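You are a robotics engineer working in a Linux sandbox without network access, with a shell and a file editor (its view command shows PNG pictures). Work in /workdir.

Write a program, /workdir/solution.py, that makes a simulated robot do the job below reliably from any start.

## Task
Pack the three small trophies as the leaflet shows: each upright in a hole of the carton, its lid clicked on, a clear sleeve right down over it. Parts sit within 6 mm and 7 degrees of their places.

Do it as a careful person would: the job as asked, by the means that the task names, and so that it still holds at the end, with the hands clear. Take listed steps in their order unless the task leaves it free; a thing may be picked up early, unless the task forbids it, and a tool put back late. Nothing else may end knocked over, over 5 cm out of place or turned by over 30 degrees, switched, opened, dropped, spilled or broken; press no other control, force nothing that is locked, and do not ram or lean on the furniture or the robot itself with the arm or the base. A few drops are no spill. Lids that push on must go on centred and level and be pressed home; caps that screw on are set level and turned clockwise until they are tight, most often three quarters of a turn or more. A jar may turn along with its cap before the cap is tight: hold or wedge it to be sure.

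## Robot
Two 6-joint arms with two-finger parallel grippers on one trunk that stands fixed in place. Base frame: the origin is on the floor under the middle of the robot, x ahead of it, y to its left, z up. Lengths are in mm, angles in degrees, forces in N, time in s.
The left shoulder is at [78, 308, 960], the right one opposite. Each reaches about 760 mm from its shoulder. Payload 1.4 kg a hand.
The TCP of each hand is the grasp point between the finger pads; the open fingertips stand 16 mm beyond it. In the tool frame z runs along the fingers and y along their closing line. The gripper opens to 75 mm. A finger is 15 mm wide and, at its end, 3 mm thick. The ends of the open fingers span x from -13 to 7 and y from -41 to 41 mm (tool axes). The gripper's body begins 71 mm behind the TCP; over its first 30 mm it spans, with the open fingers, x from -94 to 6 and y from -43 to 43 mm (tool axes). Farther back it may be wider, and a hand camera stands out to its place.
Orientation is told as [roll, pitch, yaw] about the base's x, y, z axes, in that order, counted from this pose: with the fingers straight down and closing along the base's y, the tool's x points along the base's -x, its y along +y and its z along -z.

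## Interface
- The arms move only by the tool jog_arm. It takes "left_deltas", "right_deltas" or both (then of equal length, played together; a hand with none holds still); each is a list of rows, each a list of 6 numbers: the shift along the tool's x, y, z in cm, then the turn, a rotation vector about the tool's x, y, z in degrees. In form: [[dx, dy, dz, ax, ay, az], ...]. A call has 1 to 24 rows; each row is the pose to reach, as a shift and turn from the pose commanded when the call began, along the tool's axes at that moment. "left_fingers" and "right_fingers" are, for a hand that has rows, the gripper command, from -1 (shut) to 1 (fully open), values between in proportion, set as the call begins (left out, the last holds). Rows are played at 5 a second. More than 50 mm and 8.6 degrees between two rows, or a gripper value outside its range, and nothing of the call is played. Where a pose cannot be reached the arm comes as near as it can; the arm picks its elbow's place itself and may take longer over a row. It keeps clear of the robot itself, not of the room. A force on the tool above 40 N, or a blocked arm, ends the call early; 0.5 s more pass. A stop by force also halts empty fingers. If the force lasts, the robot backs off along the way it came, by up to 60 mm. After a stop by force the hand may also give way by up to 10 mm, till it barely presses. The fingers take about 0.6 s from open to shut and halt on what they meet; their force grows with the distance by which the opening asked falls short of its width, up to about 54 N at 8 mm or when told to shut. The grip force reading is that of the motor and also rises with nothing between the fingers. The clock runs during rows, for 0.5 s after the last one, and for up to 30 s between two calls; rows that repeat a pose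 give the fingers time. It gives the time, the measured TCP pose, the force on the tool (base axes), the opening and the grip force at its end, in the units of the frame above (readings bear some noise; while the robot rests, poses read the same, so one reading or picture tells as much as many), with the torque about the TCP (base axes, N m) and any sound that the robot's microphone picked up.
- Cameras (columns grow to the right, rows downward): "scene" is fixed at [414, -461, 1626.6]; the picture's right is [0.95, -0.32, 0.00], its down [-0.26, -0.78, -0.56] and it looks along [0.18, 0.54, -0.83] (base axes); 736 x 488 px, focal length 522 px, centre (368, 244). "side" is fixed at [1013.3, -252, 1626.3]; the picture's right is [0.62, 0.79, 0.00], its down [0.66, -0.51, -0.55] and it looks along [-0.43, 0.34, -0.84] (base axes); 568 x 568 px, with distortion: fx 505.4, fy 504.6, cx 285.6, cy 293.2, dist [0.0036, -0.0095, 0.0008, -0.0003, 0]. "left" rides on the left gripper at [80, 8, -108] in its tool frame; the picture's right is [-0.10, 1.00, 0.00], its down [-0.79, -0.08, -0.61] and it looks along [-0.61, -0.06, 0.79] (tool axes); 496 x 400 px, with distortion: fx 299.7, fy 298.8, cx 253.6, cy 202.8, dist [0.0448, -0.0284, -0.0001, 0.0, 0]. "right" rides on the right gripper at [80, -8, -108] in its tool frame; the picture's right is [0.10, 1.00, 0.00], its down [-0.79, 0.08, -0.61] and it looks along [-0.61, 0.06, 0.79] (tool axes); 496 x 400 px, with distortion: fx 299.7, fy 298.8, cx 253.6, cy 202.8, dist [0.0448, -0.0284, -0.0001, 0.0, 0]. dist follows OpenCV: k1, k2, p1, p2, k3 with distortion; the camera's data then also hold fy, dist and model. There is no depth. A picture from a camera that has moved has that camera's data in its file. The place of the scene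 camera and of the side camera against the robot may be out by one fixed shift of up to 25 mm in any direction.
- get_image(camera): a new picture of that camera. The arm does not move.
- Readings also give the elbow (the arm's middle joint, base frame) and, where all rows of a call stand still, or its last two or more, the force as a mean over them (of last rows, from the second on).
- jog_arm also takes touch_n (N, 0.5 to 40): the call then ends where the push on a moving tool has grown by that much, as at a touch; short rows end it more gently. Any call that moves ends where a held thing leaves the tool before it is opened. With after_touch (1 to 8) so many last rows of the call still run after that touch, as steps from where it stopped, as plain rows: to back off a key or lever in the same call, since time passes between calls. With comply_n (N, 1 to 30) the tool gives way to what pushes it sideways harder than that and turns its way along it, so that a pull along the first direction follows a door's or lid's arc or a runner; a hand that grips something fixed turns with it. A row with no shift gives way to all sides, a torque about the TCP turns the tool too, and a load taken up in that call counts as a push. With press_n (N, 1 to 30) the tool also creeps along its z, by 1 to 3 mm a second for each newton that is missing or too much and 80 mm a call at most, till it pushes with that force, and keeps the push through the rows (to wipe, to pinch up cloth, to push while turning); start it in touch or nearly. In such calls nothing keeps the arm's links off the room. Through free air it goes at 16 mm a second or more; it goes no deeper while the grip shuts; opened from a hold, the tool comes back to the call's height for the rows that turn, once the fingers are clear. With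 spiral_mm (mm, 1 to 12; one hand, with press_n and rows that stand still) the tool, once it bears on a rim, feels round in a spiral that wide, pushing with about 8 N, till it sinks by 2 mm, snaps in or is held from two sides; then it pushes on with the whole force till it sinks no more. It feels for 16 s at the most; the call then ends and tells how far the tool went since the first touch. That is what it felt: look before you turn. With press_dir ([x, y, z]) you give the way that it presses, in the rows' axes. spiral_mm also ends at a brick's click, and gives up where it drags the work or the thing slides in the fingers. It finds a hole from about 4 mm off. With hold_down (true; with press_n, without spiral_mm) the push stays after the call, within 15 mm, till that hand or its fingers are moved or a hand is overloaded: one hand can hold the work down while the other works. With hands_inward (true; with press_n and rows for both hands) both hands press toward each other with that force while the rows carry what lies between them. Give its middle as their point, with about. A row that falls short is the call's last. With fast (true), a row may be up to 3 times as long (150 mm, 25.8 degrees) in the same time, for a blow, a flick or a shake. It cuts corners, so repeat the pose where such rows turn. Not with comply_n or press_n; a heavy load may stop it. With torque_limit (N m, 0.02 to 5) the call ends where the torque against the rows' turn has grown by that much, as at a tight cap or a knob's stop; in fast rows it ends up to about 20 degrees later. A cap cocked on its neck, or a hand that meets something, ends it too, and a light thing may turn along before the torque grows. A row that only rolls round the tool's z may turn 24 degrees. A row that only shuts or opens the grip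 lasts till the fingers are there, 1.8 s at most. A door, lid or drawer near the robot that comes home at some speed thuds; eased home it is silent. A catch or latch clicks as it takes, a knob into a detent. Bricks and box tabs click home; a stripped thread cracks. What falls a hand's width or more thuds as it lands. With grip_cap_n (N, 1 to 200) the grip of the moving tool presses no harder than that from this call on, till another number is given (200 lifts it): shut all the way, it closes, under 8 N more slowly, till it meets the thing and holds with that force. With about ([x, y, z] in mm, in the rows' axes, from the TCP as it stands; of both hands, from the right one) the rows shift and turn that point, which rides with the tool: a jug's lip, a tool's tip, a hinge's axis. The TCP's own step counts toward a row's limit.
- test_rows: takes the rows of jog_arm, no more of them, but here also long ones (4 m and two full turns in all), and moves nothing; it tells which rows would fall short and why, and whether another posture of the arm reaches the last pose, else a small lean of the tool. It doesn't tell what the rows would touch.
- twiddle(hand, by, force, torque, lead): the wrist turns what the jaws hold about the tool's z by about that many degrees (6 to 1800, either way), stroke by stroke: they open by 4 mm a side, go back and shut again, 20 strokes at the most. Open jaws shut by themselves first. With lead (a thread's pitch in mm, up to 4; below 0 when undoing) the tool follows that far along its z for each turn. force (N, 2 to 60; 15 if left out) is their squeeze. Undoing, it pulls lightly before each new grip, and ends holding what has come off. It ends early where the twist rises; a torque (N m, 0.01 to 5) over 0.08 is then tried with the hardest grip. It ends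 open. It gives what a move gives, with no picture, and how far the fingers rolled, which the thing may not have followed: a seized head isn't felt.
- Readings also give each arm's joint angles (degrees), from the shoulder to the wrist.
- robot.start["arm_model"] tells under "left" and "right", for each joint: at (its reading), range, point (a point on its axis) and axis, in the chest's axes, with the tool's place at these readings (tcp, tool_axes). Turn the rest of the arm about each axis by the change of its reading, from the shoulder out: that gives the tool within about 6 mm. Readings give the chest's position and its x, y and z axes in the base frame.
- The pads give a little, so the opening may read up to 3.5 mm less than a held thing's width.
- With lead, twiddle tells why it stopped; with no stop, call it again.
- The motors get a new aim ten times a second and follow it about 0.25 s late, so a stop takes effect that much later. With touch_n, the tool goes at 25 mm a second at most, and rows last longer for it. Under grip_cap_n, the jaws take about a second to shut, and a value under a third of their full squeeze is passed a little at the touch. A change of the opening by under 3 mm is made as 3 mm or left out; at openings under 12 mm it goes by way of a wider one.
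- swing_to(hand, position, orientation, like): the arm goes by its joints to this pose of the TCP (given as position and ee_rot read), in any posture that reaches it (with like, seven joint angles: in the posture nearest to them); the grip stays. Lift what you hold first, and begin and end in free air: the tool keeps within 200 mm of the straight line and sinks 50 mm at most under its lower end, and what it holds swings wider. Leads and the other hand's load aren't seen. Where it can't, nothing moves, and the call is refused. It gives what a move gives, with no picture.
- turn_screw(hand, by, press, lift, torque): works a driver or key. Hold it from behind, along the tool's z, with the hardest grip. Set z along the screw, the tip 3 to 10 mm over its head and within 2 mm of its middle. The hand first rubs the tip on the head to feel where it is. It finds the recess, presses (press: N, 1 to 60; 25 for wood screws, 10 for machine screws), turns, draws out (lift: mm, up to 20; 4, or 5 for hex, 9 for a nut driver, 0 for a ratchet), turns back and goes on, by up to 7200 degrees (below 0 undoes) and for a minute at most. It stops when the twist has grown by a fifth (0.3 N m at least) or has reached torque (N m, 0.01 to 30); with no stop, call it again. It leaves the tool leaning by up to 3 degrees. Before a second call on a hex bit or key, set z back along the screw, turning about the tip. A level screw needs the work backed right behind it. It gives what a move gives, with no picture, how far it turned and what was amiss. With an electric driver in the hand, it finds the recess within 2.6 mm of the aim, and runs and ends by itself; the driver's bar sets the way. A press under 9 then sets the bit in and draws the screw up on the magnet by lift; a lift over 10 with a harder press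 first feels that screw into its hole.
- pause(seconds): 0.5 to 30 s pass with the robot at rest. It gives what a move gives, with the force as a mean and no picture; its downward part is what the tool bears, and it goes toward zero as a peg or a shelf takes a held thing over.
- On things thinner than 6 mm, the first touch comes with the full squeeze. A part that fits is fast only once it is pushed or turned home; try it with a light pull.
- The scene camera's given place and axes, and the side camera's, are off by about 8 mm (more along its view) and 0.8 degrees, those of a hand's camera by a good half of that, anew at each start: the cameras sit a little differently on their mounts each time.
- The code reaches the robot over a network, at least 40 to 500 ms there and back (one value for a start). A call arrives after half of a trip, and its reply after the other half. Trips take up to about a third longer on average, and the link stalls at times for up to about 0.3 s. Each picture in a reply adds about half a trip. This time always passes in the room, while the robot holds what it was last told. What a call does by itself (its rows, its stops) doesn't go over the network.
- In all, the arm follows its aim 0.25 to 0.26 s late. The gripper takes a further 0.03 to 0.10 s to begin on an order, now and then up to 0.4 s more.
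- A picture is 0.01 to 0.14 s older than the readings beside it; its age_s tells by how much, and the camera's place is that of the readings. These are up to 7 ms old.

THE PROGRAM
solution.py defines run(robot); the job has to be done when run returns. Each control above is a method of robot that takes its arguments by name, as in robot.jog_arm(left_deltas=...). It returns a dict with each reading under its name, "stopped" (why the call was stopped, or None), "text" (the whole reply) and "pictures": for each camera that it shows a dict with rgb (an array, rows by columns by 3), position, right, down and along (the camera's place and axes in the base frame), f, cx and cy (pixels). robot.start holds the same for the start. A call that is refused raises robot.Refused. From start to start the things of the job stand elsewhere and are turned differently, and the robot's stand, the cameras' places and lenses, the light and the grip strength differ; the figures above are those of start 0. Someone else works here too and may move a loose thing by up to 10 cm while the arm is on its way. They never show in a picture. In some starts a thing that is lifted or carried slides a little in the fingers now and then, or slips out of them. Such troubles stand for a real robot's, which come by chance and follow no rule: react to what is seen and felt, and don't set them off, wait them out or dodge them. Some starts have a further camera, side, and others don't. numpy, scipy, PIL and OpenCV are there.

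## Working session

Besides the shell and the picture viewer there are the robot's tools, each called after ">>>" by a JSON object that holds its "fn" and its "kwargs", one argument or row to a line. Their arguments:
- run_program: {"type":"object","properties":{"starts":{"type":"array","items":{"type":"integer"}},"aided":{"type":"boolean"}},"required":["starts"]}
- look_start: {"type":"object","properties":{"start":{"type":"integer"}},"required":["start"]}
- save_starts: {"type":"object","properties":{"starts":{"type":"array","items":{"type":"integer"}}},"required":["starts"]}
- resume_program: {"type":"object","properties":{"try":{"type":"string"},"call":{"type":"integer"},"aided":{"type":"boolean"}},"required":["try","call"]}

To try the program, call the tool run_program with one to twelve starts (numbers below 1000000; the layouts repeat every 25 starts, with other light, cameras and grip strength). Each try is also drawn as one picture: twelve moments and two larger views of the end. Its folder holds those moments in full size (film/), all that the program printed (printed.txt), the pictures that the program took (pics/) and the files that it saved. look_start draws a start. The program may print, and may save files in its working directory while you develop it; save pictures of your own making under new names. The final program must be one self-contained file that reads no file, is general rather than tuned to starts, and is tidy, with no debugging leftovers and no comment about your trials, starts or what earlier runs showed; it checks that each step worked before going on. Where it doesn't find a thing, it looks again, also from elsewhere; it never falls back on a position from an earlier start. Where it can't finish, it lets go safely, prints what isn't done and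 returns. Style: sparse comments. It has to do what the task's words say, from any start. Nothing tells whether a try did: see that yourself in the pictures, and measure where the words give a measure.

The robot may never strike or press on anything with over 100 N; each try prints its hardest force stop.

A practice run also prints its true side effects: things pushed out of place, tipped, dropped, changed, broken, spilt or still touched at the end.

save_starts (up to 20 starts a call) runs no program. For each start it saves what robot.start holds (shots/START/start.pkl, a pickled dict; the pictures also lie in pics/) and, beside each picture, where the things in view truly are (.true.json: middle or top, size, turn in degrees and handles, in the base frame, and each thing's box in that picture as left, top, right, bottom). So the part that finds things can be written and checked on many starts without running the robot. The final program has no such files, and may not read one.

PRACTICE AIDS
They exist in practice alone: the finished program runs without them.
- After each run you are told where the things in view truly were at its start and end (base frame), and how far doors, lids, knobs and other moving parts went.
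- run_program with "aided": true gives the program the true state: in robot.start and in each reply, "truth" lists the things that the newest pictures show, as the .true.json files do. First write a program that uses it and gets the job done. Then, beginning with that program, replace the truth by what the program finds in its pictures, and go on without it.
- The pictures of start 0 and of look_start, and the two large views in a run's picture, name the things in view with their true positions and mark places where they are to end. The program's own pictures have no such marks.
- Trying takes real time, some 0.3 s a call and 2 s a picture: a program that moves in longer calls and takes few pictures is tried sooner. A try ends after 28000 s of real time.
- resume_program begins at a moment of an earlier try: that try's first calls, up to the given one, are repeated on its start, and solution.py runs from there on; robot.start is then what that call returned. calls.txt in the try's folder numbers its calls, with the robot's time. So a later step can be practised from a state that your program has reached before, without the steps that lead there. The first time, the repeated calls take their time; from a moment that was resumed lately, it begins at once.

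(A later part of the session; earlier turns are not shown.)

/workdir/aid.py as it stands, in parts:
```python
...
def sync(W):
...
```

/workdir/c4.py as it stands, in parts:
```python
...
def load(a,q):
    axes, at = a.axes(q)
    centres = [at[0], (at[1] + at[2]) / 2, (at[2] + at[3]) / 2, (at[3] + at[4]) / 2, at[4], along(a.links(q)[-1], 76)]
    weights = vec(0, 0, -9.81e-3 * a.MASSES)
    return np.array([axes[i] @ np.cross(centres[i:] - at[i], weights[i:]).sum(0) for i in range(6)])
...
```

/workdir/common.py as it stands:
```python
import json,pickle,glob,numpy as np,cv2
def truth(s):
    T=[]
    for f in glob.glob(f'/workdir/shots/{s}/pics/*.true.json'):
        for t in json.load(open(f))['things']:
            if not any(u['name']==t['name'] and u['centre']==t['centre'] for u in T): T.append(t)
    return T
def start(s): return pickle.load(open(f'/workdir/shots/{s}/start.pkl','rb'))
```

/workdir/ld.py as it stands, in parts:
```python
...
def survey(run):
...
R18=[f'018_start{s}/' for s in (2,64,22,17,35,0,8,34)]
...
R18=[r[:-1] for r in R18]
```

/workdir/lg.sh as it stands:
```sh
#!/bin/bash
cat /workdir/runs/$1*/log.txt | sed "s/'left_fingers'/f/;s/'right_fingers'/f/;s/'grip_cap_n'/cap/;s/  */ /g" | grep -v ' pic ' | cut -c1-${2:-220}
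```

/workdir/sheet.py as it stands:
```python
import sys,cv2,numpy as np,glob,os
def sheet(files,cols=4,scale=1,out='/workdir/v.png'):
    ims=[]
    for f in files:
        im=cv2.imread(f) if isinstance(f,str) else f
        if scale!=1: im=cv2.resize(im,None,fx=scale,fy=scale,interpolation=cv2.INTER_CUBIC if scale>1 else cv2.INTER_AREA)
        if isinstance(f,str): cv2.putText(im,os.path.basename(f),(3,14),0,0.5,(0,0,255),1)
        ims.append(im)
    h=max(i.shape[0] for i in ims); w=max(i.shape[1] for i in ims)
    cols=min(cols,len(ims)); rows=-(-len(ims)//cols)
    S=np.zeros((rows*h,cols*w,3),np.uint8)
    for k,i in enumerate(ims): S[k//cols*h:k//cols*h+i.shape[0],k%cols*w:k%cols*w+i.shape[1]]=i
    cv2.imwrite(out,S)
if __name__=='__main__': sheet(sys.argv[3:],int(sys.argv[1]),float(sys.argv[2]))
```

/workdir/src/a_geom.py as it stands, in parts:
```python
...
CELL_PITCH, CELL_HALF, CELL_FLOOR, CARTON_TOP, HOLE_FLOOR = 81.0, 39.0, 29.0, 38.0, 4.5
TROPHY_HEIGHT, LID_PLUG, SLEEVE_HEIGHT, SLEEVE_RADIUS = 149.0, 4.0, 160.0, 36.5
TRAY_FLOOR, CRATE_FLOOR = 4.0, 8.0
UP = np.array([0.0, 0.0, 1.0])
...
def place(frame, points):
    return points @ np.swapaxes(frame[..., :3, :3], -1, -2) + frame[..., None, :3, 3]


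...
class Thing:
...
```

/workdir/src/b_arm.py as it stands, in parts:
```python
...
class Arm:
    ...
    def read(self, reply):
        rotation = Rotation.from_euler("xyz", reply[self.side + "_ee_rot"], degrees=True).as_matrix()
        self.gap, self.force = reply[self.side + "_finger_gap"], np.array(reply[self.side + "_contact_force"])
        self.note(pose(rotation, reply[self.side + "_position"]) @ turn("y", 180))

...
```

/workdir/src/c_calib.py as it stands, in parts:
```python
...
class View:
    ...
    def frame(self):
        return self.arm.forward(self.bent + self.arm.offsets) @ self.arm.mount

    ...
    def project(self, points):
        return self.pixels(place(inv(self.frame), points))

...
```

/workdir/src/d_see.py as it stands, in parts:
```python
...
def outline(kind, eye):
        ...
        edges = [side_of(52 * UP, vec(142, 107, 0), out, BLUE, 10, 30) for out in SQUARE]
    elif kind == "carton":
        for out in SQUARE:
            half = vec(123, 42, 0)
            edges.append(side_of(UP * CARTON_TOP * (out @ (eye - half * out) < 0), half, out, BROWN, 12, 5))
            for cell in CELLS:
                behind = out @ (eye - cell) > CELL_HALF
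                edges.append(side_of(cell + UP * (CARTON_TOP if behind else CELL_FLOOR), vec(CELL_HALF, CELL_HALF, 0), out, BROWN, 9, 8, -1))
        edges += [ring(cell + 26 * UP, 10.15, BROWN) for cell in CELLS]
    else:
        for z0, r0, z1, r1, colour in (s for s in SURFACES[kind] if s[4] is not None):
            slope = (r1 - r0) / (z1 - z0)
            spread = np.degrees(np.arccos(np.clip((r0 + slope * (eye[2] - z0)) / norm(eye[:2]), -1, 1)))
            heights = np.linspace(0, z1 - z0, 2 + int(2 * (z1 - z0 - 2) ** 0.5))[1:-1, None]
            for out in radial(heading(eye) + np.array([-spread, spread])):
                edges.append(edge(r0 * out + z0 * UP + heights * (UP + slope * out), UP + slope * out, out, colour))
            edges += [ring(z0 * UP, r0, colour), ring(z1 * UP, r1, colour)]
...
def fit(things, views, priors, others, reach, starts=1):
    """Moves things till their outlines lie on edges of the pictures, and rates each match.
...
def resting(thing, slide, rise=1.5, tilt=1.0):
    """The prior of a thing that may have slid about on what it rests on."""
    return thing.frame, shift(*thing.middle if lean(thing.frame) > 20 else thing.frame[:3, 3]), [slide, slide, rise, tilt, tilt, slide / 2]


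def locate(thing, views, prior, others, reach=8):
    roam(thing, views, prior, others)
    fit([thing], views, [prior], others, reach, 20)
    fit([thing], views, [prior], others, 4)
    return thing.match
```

View /workdir/v.png

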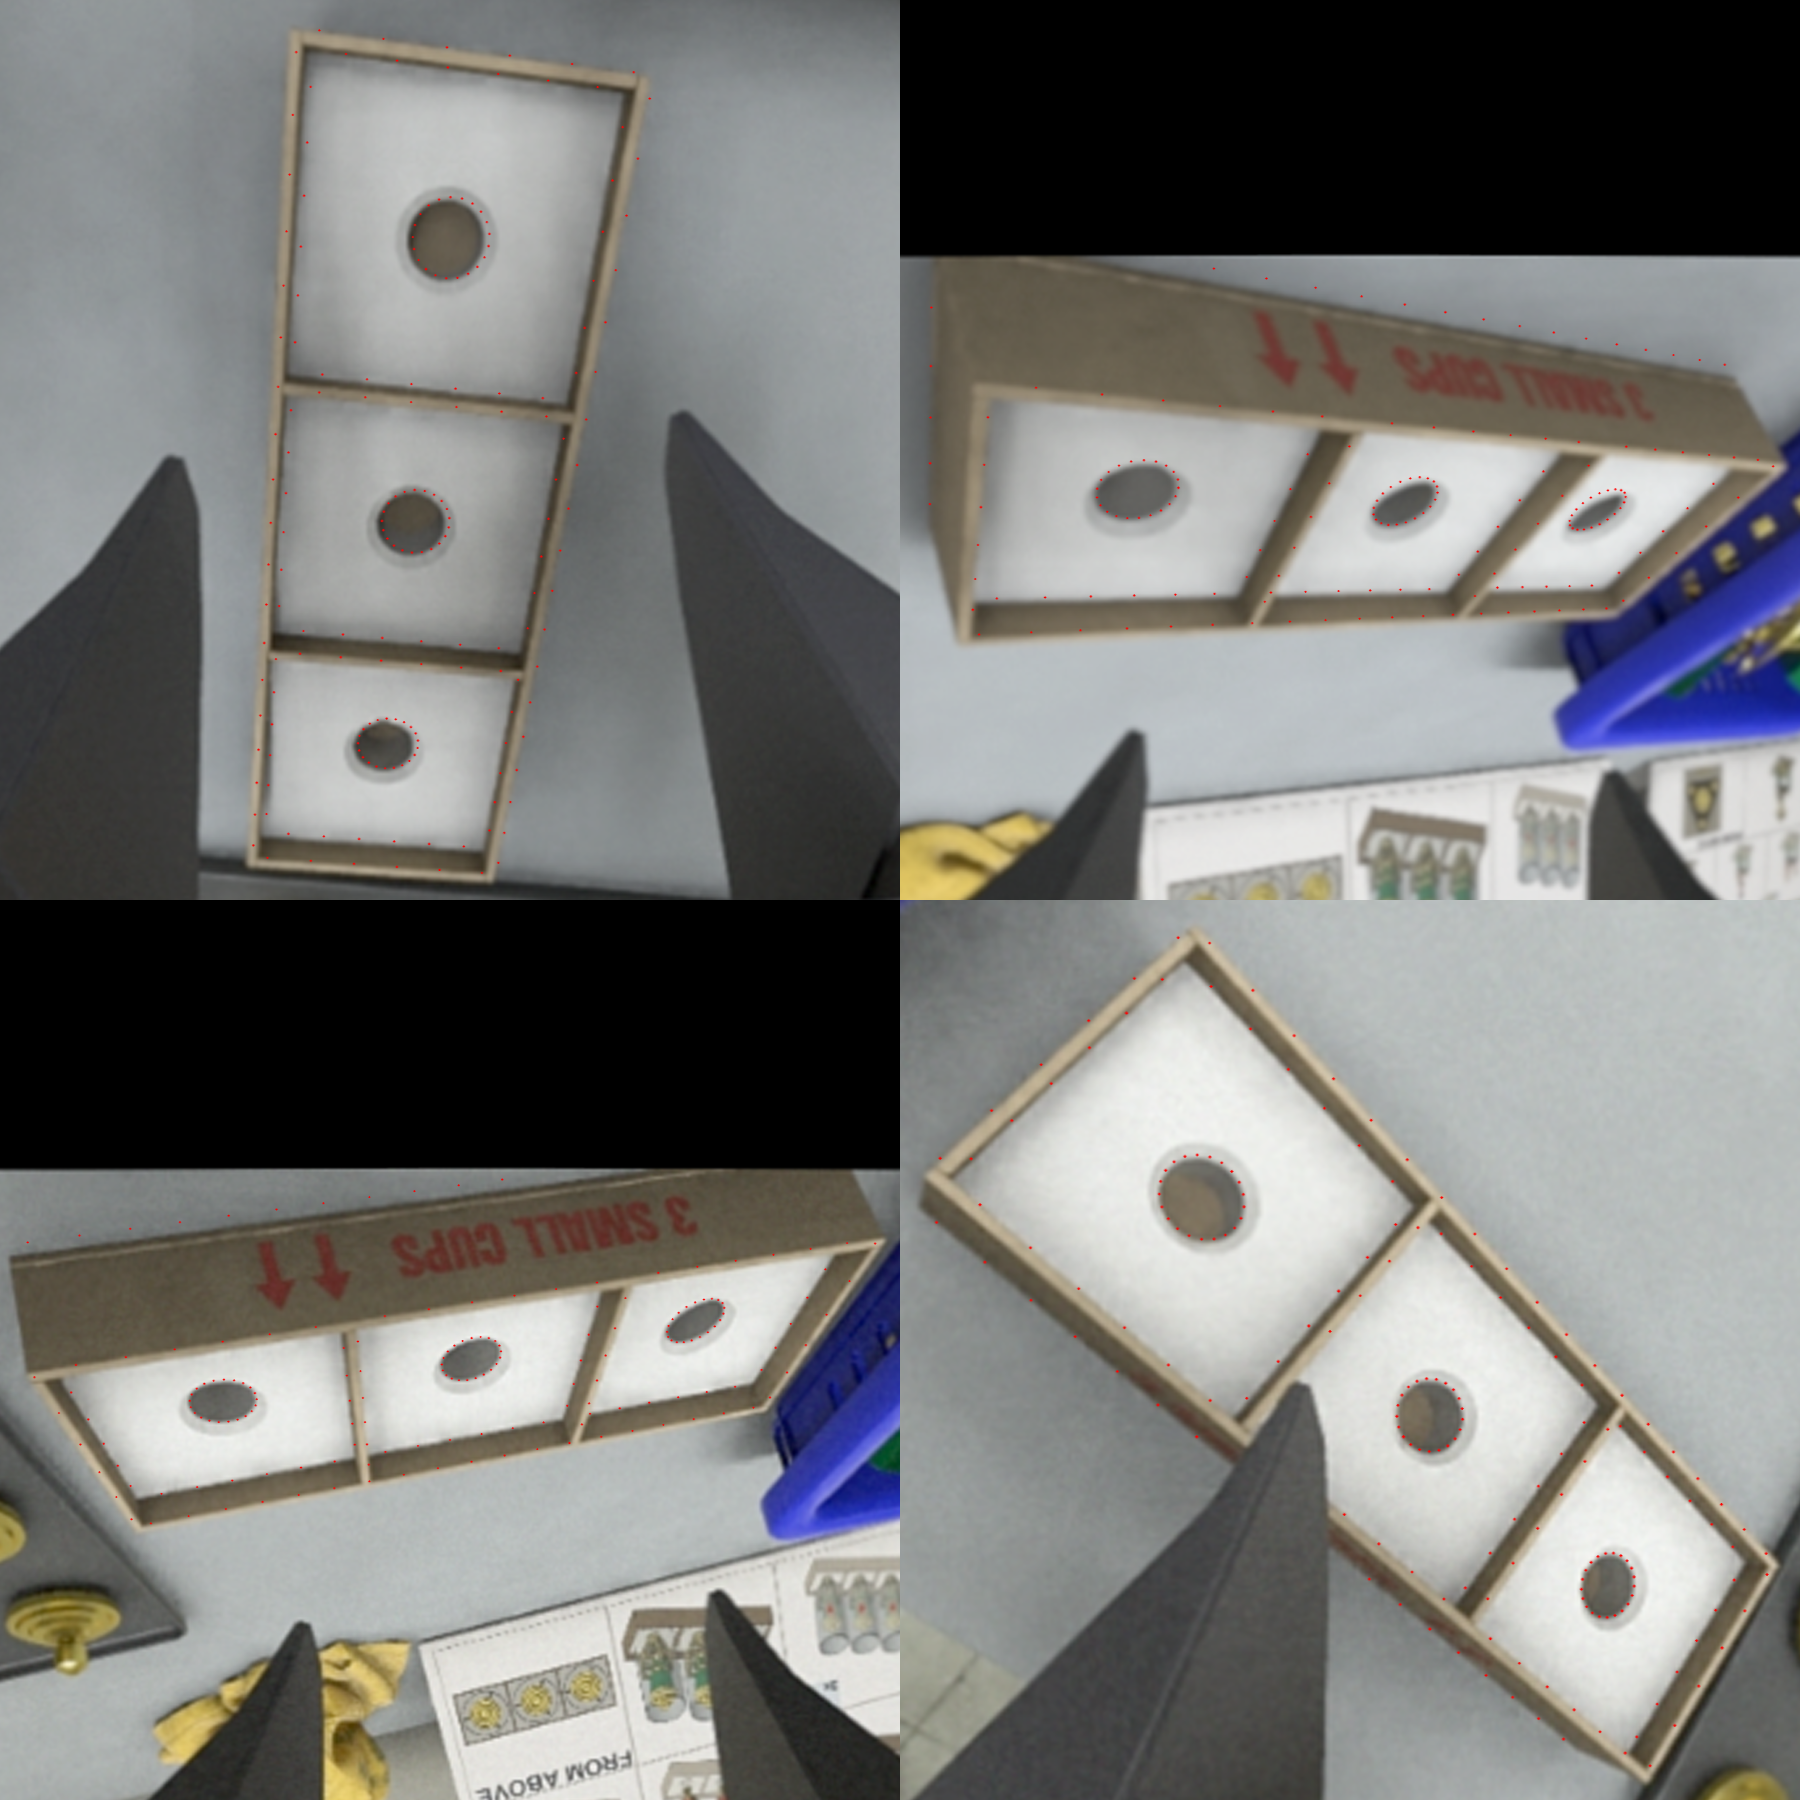

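```bash
cd /workdir && sed -i 's/edges += \[ring(cell + 26 \* UP, 10.15, BROWN) for cell in CELLS\]/edges += [ring(cell + HOLE_MOUTH * UP, HOLE_RADIUS, BROWN) for cell in CELLS]/' src/d_see.py && sed -i 's/^TRAY_FLOOR, CRATE_FLOOR = 4.0, 8.0/HOLE_MOUTH, HOLE_RADIUS = 26.0, 10.15\nTRAY_FLOOR, CRATE_FLOOR = 4.0, 8.0/' src/a_geom.py && cat > t5.py <<'EOF'
exec(open('ld.py').read())
D=[]
for run in R18:
    W,V=survey(run); T=[Thing(*t) for t in pickle.load(open(f'/tmp/th_{run}.pkl','rb'))]; sync(W); D.append((W,V[12:],T))
def ev(first=False):
    s=0; dz=[]
    for W,V,T in D:
        ca=T[1]
        if first: locate(ca,V,resting(ca,5,8,1),[T[0]])
        fit([ca],V,[resting(ca,5,8,1)],[T[0]],4); s+=ca.match; dz.append(ca.frame[2,3]-W.carton.frame[2,3])
    return s/len(D),np.mean(dz)
CARTON_TOP,CELL_FLOOR,HOLE_MOUTH=34,25,22
best=ev(True)[0]; print(best)
g=globals()
for step in (1,1,.5,.25):
  for names in (['CARTON_TOP','CELL_FLOOR','HOLE_MOUTH'],['CARTON_TOP'],['CELL_FLOOR'],['HOLE_MOUTH'],['HOLE_RADIUS'],['CELL_HALF']):
    k=.3 if names[0] in('HOLE_RADIUS','CELL_HALF') else 1
    for sg in (1,-1):
        moved=False
        while True:
            for n in names: g[n]+=sg*step*k
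            e,dz=ev()
            if e>best+1e-4: best=e; moved=True; print(round(e,4),round(dz,2),CARTON_TOP,CELL_FLOOR,HOLE_MOUTH,HOLE_RADIUS,CELL_HALF)
            else:
                for n in names: g[n]-=sg*step*k
                break
        if moved: break
EOF
time python3 t5.py
```

```text
0.5738569631014333
0.576 -1.03 35 26 23 10.15 39.0
0.583 -1.36 36 26 23 10.15 39.0
0.5848 -1.27 36 26 23 9.85 39.0
0.586 -0.74 35.5 25.5 22.5 9.85 39.0
0.5864 -0.15 35.0 25.0 22.0 9.85 39.0
0.5879 -0.04 35.0 25.0 22.0 9.85 38.85
0.5891 -0.18 35.0 25.25 22.0 9.85 38.85
0.5894 -0.11 35.0 25.25 21.75 9.85 38.85
0.5898 -0.11 35.0 25.25 21.75 9.924999999999999 38.85
0.5911 -0.06 35.0 25.25 21.75 9.924999999999999 38.775
0.5912 0.0 35.0 25.25 21.75 9.924999999999999 38.699999999999996
real	0m22.197s
user	0m39.863s
sys	0m0.691s
```

```bash
cd /workdir && ls runs/017_start13 && ./lg.sh 017 200 | head -70; python3 -c "
from common import *
s=start(0); print(s['arm_model']['left']['range'], s['arm_model']['right']['range'])"
```

```text
calls.txt
film
film.png
log.pkl
log.txt
pics
printed.txt
solution.py
['stopped', 'text', 'clock', 'left_position', 'left_ee_rot', 'left_contact_force', 'left_wrist_torque', 'left_finger_gap', 'left_finger_force', 'left_joint angles', 'left_elbow', 'right_position', 'ri
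 #39 t=57.3 l 7 {f: 1.0} p [409.0, 80.5, 952.2] F [5.9, -0.7, 0.4] gap 74.9 0.0 
[32. 42. -8.] 0.6833585035440829 0.6690788008153965
go [ 36.03 23.23 134.78 9.72 130.49 71.49] room 29.508731002651928 clear 17.015489647379965
 #40 t=61.1 r 13 {f: -0.15} p [337.0, -166.1, 792.5] F [-1.6, -3.0, 0.6] gap 32.3 0.1 
 #41 t=62.7 r 4 p [353.3, -181.9, 771.4] F [-1.1, 0.3, 0.5] gap 32.3 0.1 
 #42 t=63.6 r 1 p [355.6, -180.3, 771.9] F [0.1, 0.5, 0.4] gap 32.3 0.1 
 err [ 0.13 0.61 0.91 -0.09 -0.21 -0.13]
 #43 t=64.8 r 1 {cap: 200, f: -1.0} p [357.1, -180.6, 775.1] F [-2.1, -0.4, 2.4] gap 12.8 56.1 
 #44 t=66.3 r 4 p [353.3, -179.7, 801.4] F [0.4, 0.7, -4.6] gap 12.8 56.1 
TRUTH [('li', 363, -187, 787, -87, 1)]
BELIEF [ 361.71 -187.39 787.48]
[ 35.39 -0.65 126.87 11.39 90.83 1.19]
 #46 t=71.1 r 17 p [374.9, -80.8, 954.5] F [-3.0, -1.2, -2.5] gap 12.8 55.7 
 #47 t=72.4 r 3 p [375.1, -81.6, 935.0] F [0.0, -0.1, 1.9] gap 12.8 56.8 
 #48 t=73.3 r 1 p [374.9, -81.1, 933.4] F [-0.8, -0.6, -0.4] gap 12.8 56.3 
 #49 t=74.4 r 1 p [375.5, -80.0, 935.2] F [2.0, 0.3, 1.6] gap 12.8 56.0 
 #50 t=75.4 r 1 p [376.9, -80.6, 936.6] F [-0.4, -0.1, -0.6] gap 12.8 56.1 
 #51 t=76.3 r 1 p [376.5, -80.1, 936.7] F [0.4, -0.1, -1.3] gap 12.8 56.1 
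 #52 t=77.3 r 1 p [376.6, -80.2, 936.7] F [1.7, 1.4, 0.1] gap 12.8 55.8 
TRUTH [('tr', 380, -76, 817, 127, 0), ('li', 382, -79, 917, -13, 1)]
 #55 t=79.4 r 4 p [377.1, -79.6, 925.4] F [-0.6, -0.6, 2.5] gap 12.8 55.7 
 -> [ 1.06 1.03 -2.16]
TRUTH [('tr', 380, -76, 817, 127, 0), ('li', 383, -79, 906, -13, 1)]
 #56 t=80.6 r 2 p [376.0, -80.0, 924.9] F [-1.8, -1.8, 0.8] gap 12.8 56.2 
PRESS 2 [ 0.34 -0.31 -2.61] 0.13356461582686702 [ 0.14 -0.04 -0.01 0.35 0.24 0.02] [-0.14 0.57 0.53 1.19 -0.26 -0.01]
TRUTH [('tr', 379, -76, 817, 127, 0), ('li', 382, -80, 905, -13, 0)]
 #59 t=82.4 r 2 p [376.3, -81.1, 924.3] F [-0.3, 0.5, 2.5] gap 12.8 56.4 
PRESS 4 [-0.35 -0.13 -3.23] 0.27670629720552314 [-0.14 -0.05 -0.04 0.49 -0.04 0.03] [ 0.09 1.13 1.12 2.42 -0.08 -0.03]
TRUTH [('tr', 379, -76, 817, 127, 0), ('li', 382, -80, 905, -13, 0)]
 #60 t=83.6 r 2 p [375.8, -80.6, 923.8] F [1.2, 0.0, 8.2] gap 12.8 55.9 
PRESS 6 [-0.44 -0.36 -3.72] 0.3456807497328395 [-0.01 -0.04 -0.14 0.67 0.01 -0.02] [ 0.01 1.71 1.82 3.36 -0.17 0.02]
TRUTH [('tr', 379, -76, 817, 127, 0), ('li', 382, -80, 905, -13, 0)]
 #61 t=84.7 r 2 p [376.4, -80.0, 923.1] F [-2.1, -1.1, 9.8] gap 12.8 55.9 
PRESS 8 [ 0.25 0.64 -4.46] 0.1829058225039461 [-0.04 -0.05 0.16 -0.01 -0.13 -0.03] [ 0.04 2.34 2.24 4.81 -0.1 0.04]
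TRUTH [('tr', 380, -76, 817, 127, 0), ('li', 383, -79, 905, -13, 1)]
 #62 t=85.9 r 2 p [375.5, -80.9, 921.5] F [-4.3, -2.6, 11.0] gap 12.8 56.0 {'heard': 'snap'}
PRESS 10 [-0.3 -0.79 -6.01] 0.07652655499820277 [ 0.05 -0.25 0.58 -0.24 0.21 0.1 ] [-0.01 3.21 2.37 6.13 -0.38 -0.06]
TRUTH [('tr', 380, -76, 816, 127, 0), ('li', 383, -79, 904, -13, 1)]
 #63 t=87.1 r 2 p [376.0, -80.0, 920.8] F [-3.3, -2.1, 15.6] gap 12.8 55.9 
PRESS 12 [ 0.1 -0.02 -6.73] 0.14387854163238809 [ 0.06 -0.02 0.01 0.31 0.01 -0.11] [-0.06 3.91 3.25 6.72 -0.4 0.05]
TRUTH [('tr', 380, -75, 816, 127, 0), ('li', 383, -79, 904, -12, 0)]
 #64 t=88.2 r 2 p [376.6, -78.3, 920.3] F [-0.3, -1.7, 19.6] gap 12.8 56.0 
PRESS 14 [ 1.07 1.54 -7.26] 0.17191427222652222 [ 0.26 0.12 0.01 -0.13 0.14 0.04] [-0.3 4.49 3.86 7.8 -0.6 0. ]
TRUTH [('tr', 381, -75, 816, 127, 1), ('li', 384, -78, 904, -12, 0)]
 #65 t=89.3 r 2 p [375.7, -79.4, 917.7] F [-1.1, -2.2, 20.1] gap 12.8 55.9 
PRESS 16 [-0.45 0.9 -9.84] 0.1935686820123053 [ 0.13 0.19 0.28 -0.17 0. 0.08] [-0.39 5.02 4.18 8.91 -0.71 -0.02]
TRUTH [('tr', 381, -75, 816, 128, 1), ('li', 385, -78, 904, -12, 0)]
 #66 t=90.5 r 2 p [377.0, -81.0, 913.5] F [-2.1, -0.5, 21.2] gap 12.8 55.7 
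PRESS 18 [ 0.27 0.22 -14.1 ] 0.4509834553674334 [-0.37 0.35 0.58 -0.71 -0.47 0.01] [-0.02 5.56 4.52 10.2 -0.32 0. ]
TRUTH [('tr', 382, -75, 816, 128, 2), ('li', 387, -78, 904, -11, 1)]
 #67 t=91.7 r 2 p [379.3, -77.8, 911.9] F [-1.8, -2.5, 24.8] gap 12.8 56.1 
PRESS 20 [ 3.99 2.55 -15.77] 0.9222870458989229 [-0.07 0.44 0.39 -1.52 -0.24 0.11] [-0.08 6.19 5.29 11.82 -0.06 -0.22]
TRUTH [('tr', 383, -74, 817, 129, 3), ('li', 391, -75, 904, -10, 3)]
 #68 t=92.9 r 2 p [380.9, -77.5, 911.3] F [-0.5, -0.2, 26.0] gap 12.8 55.7 
PRESS 22 [ 5.65 3.28 -16.39] 1.2783183771152375 [-0.13 0.46 0.37 -1.92 -0.16 0.02] [ 0.02 6.62 5.72 14.05 -0.02 -0.23]
TRUTH [('tr', 384, -74, 817, 130, 4), ('li', 392, -74, 904, -10, 3)]
 #69 t=94.0 r 2 p [381.9, -77.3, 910.8] F [-4.8, -3.0, 26.4] gap 12.8 55.5 
PRESS 24 [ 6.46 3.74 -16.91] 1.2679577110687374 [-0.17 0.65 0.15 -1.89 -0.16 -0.08] [ 0.15 6.77 6.26 16.47 0.09 -0.18]
TRUTH [('tr', 384, -73, 817, 130, 4), ('li', 393, -73, 904, -9, 4)]
 #70 t=95.1 r 2 p [381.2, -76.6, 910.4] F [-1.7, -1.1, 25.7] gap 12.8 55.9 
PRESS 26 [ 6.06 3.87 -17.31] 1.1674667422831229 [-0.05 0.65 0.06 -1.7 -0.21 -0.14] [ 0.16 6.94 6.81 18.69 0.26 -0.09]
TRUTH [('tr', 384, -73, 817, 131, 5), ('li', 393, -73, 904, -9, 4)]
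 #71 t=96.3 r 2 p [379.8, -75.8, 909.9] F [-3.4, -2.1, 26.1] gap 12.8 55.7 
PRESS 28 [ 4.75 4.66 -17.79] 1.2623681248226268 [ 0.22 0.46 0.34 -1.9 -0.07 -0.08] [-0.07 7.25 7.05 21.38 0.25 -0.02]
TRUTH [('tr', 384, -73, 817, 131, 5), ('li', 393, -73, 904, -9, 4)]
 #74 t=98.1 r 2 p [381.4, -76.9, 912.2] F [-1.1, -0.2, 16.7] gap 12.8 56.6 
PRESS 20 [ 5.5 4.94 -15.49] 1.3618602376560618 [-0.04 0.26 -0.1 -1.36 -0.04 -0.05] [ 0.03 5.04 5.26 16.28 0.06 0.14]
TRUTH [('tr', 384, -73, 817, 131, 4), ('li', 392, -73, 904, -9, 4)]
 #75 t=99.3 r 2 p [383.3, -74.8, 919.5] F [-1.3, -2.5, 9.8] gap 12.8 56.1 
[[-148.0, 173.0], [-88.0, 118.0], [0.0, 0.0], [2.0, 175.0], [-88.0, 88.0], [2.0, 178.0], [-118.0, 118.0]] [[-148.0, 173.0], [-88.0, 118.0], [0.0, 0.0], [2.0, 175.0], [-88.0, 88.0], [2.0, 178.0], [-118.0, 118.0]]
```

```bash
cd /workdir && tail -32 runs/017_start13/solution.py | cut -c1-260
```

```text
def seat(W, a, th, goal, lift):
    T = goal @ turn('z', np.arange(0, 360, 5)) @ inv(a.hold); q = a.inverse(T)
    sc = np.minimum(np.minimum(a.room(q), a.room(a.inverse(shift(z=lift) @ T))), 30) + np.minimum(W.clearance(a, q, APPROACH_GAP[th.kind], (None, None), [th]), 30) - abs(q[:,4]-90)*.1 - abs(q[:,5])*.05
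    return T[sc.argmax()]
def resume(rb, run):
    print(list(rb.start)); log = pickle.load(open(f'/workdir/runs/{run}/log.pkl','rb')); now = rb.start; rb.start = rb.last = log[0]
    W, L, R = setup(rb, int(run.split('start')[1])); rb.last = now; rb.log = log
    for a in W.arms: a.read(now); a.aim = a.motor.copy()
    return W, L, R
def body(rb):
    W, L, R = resume(rb, '014_start13')
    R.aim = R.inverse(functools.reduce(lambda T, r: T @ from_step(np.array(r['call'][1]['right_deltas'][-1]) * [10,10,10,1,1,1]), [r for r in rb.log[1:] if 'right_deltas' in r['call'][1]], R.forward(Arm(rb,'right').motor)))
    pic = lambda a: rb.get_image(camera=a.side)
    tr = W.all('trophy')[2]; tr.frame = shift(1,-2.5) @ W.carton.frame @ shift(81, 1, 4.5)
    W.travel(L, L.inverse(at(tr.frame[:3,3] + [30, 170, 210], 35, -95)), 75)
    lid = W.all('lid')[0]; goal = tr.frame @ shift(z=145); H = SETTING_HOLDS['lid']
    c1, T1 = W.rate(R, lid, lid.frame, H, 30); c2, T2 = W.rate(R, lid, goal, H, 30); i = (c1 + c2 + abs(H[:,1]-42)*.1).argmin(); print(H[i], c1[i], c2[i])
    go(W, R, T1[i], 32, 30, [lid]); R.send([R.aim], 0, grip_cap_n=200); R.take(lid); R.glide(shift(z=30) @ T1[i]); pic(R); show(W, 'lid'); print('BELIEF', along(lid.frame,19) - W.d)
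    T = goal @ turn('z', np.arange(0, 360, 2)) @ inv(R.hold); q = R.inverse(T); T = T[(abs(q[:,4]-90) + 1000*(R.room(q)<0)).argmin()]; print(R.inverse(T))
    W.travel(R, R.inverse(shift(z=30) @ T))
    R.glide(shift(z=9) @ T); R.settle(shift(z=9) @ T, within=.7); pic(R); pic(L); show(W, 'lid', 'trophy')
    R.glide(shift(z=-3) @ T, .2); print('   ->', lid.frame[:3,3]-goal[:3,3]); show(W, 'lid', 'trophy')
    q0 = R.motor.copy(); p = lid.frame[:3,3]; T0 = R.forward(q0); trim = np.zeros(6)
    for f in (2, 4, 6, 8, 10, 12, 14, 16, 18, 20, 22, 24, 26, 28, 20, 12, 6, 0):
        r = R.send(list(np.linspace(R.aim, push(R, [0,0,-f], p, q0) + trim*f, 3)[1:])); print('PRESS', f, to_step(inv(shift(*goal[:3,3])) @ lid.frame)[:3], lean(lid.frame), R.motor - q0, R.aim - R.motor); show(W, 'lid', 'trophy')
        if 'lick' in r['text'] or 'ound' in r['text']: print(r['text'])
        q0 = R.inverse(shift(z=R.forward(R.motor)[2,3] - T0[2,3]) @ T0)
        trim += .7 * (q0 - R.motor) / max(f, 8)
        if f in (2, 28): pic(L); pic(R)
    R.send([R.aim], 32); R.held = None; R.glide(shift(z=30) @ T); pic(R); pic(L); show(W, 'lid', 'trophy', 'carton'); lid.frame = goal
import functools
run = harness(body)
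```

```bash
cd /workdir && cat > t4.py <<'EOF'
exec(open('ld.py').read())
best=[]
for run in R18:
    W,V=survey(run); sync(W); p=place(W.crate.frame,np.array([[200,230,120.]]))
    for v in V:
        u=v.project(p)[0]
        if 120<u[0]<380 and 90<u[1]<260: best.append((norm(v.frame[:3,3]-p[0]),v))
best.sort(key=lambda b:b[0]); print([b[0] for b in best])
sheet([cv2.resize(b[1].rgb[::-1,::-1,::-1],None,fx=2,fy=2,interpolation=cv2.INTER_CUBIC) for b in best[:2]],2)
EOF
python3 t4.py
```

```text
[np.float64(356.2227399390681), np.float64(415.2541030308804), np.float64(418.8797980940874), np.float64(463.83030969624934), np.float64(484.3995622447717), np.float64(493.0761750266945), np.float64(503.3201240855448), np.float64(503.8197996010832), np.float64(512.9631412112847), np.float64(515.0921432293519), np.float64(517.3341054403312), np.float64(532.8354130315776), np.float64(566.339801347418), np.float64(574.4396636090295), np.float64(628.5591861969089), np.float64(665.4856965042319), np.float64(669.2097246065758), np.float64(674.9970958344893), np.float64(681.0447918287692), np.float64(681.6969542160248), np.float64(684.8657425148464), np.float64(685.0265937533808), np.float64(685.4098588945375), np.float64(697.7969291961092), np.float64(704.4035379768113), np.float64(743.2817153452158), np.float64(762.6283535396374)]
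```

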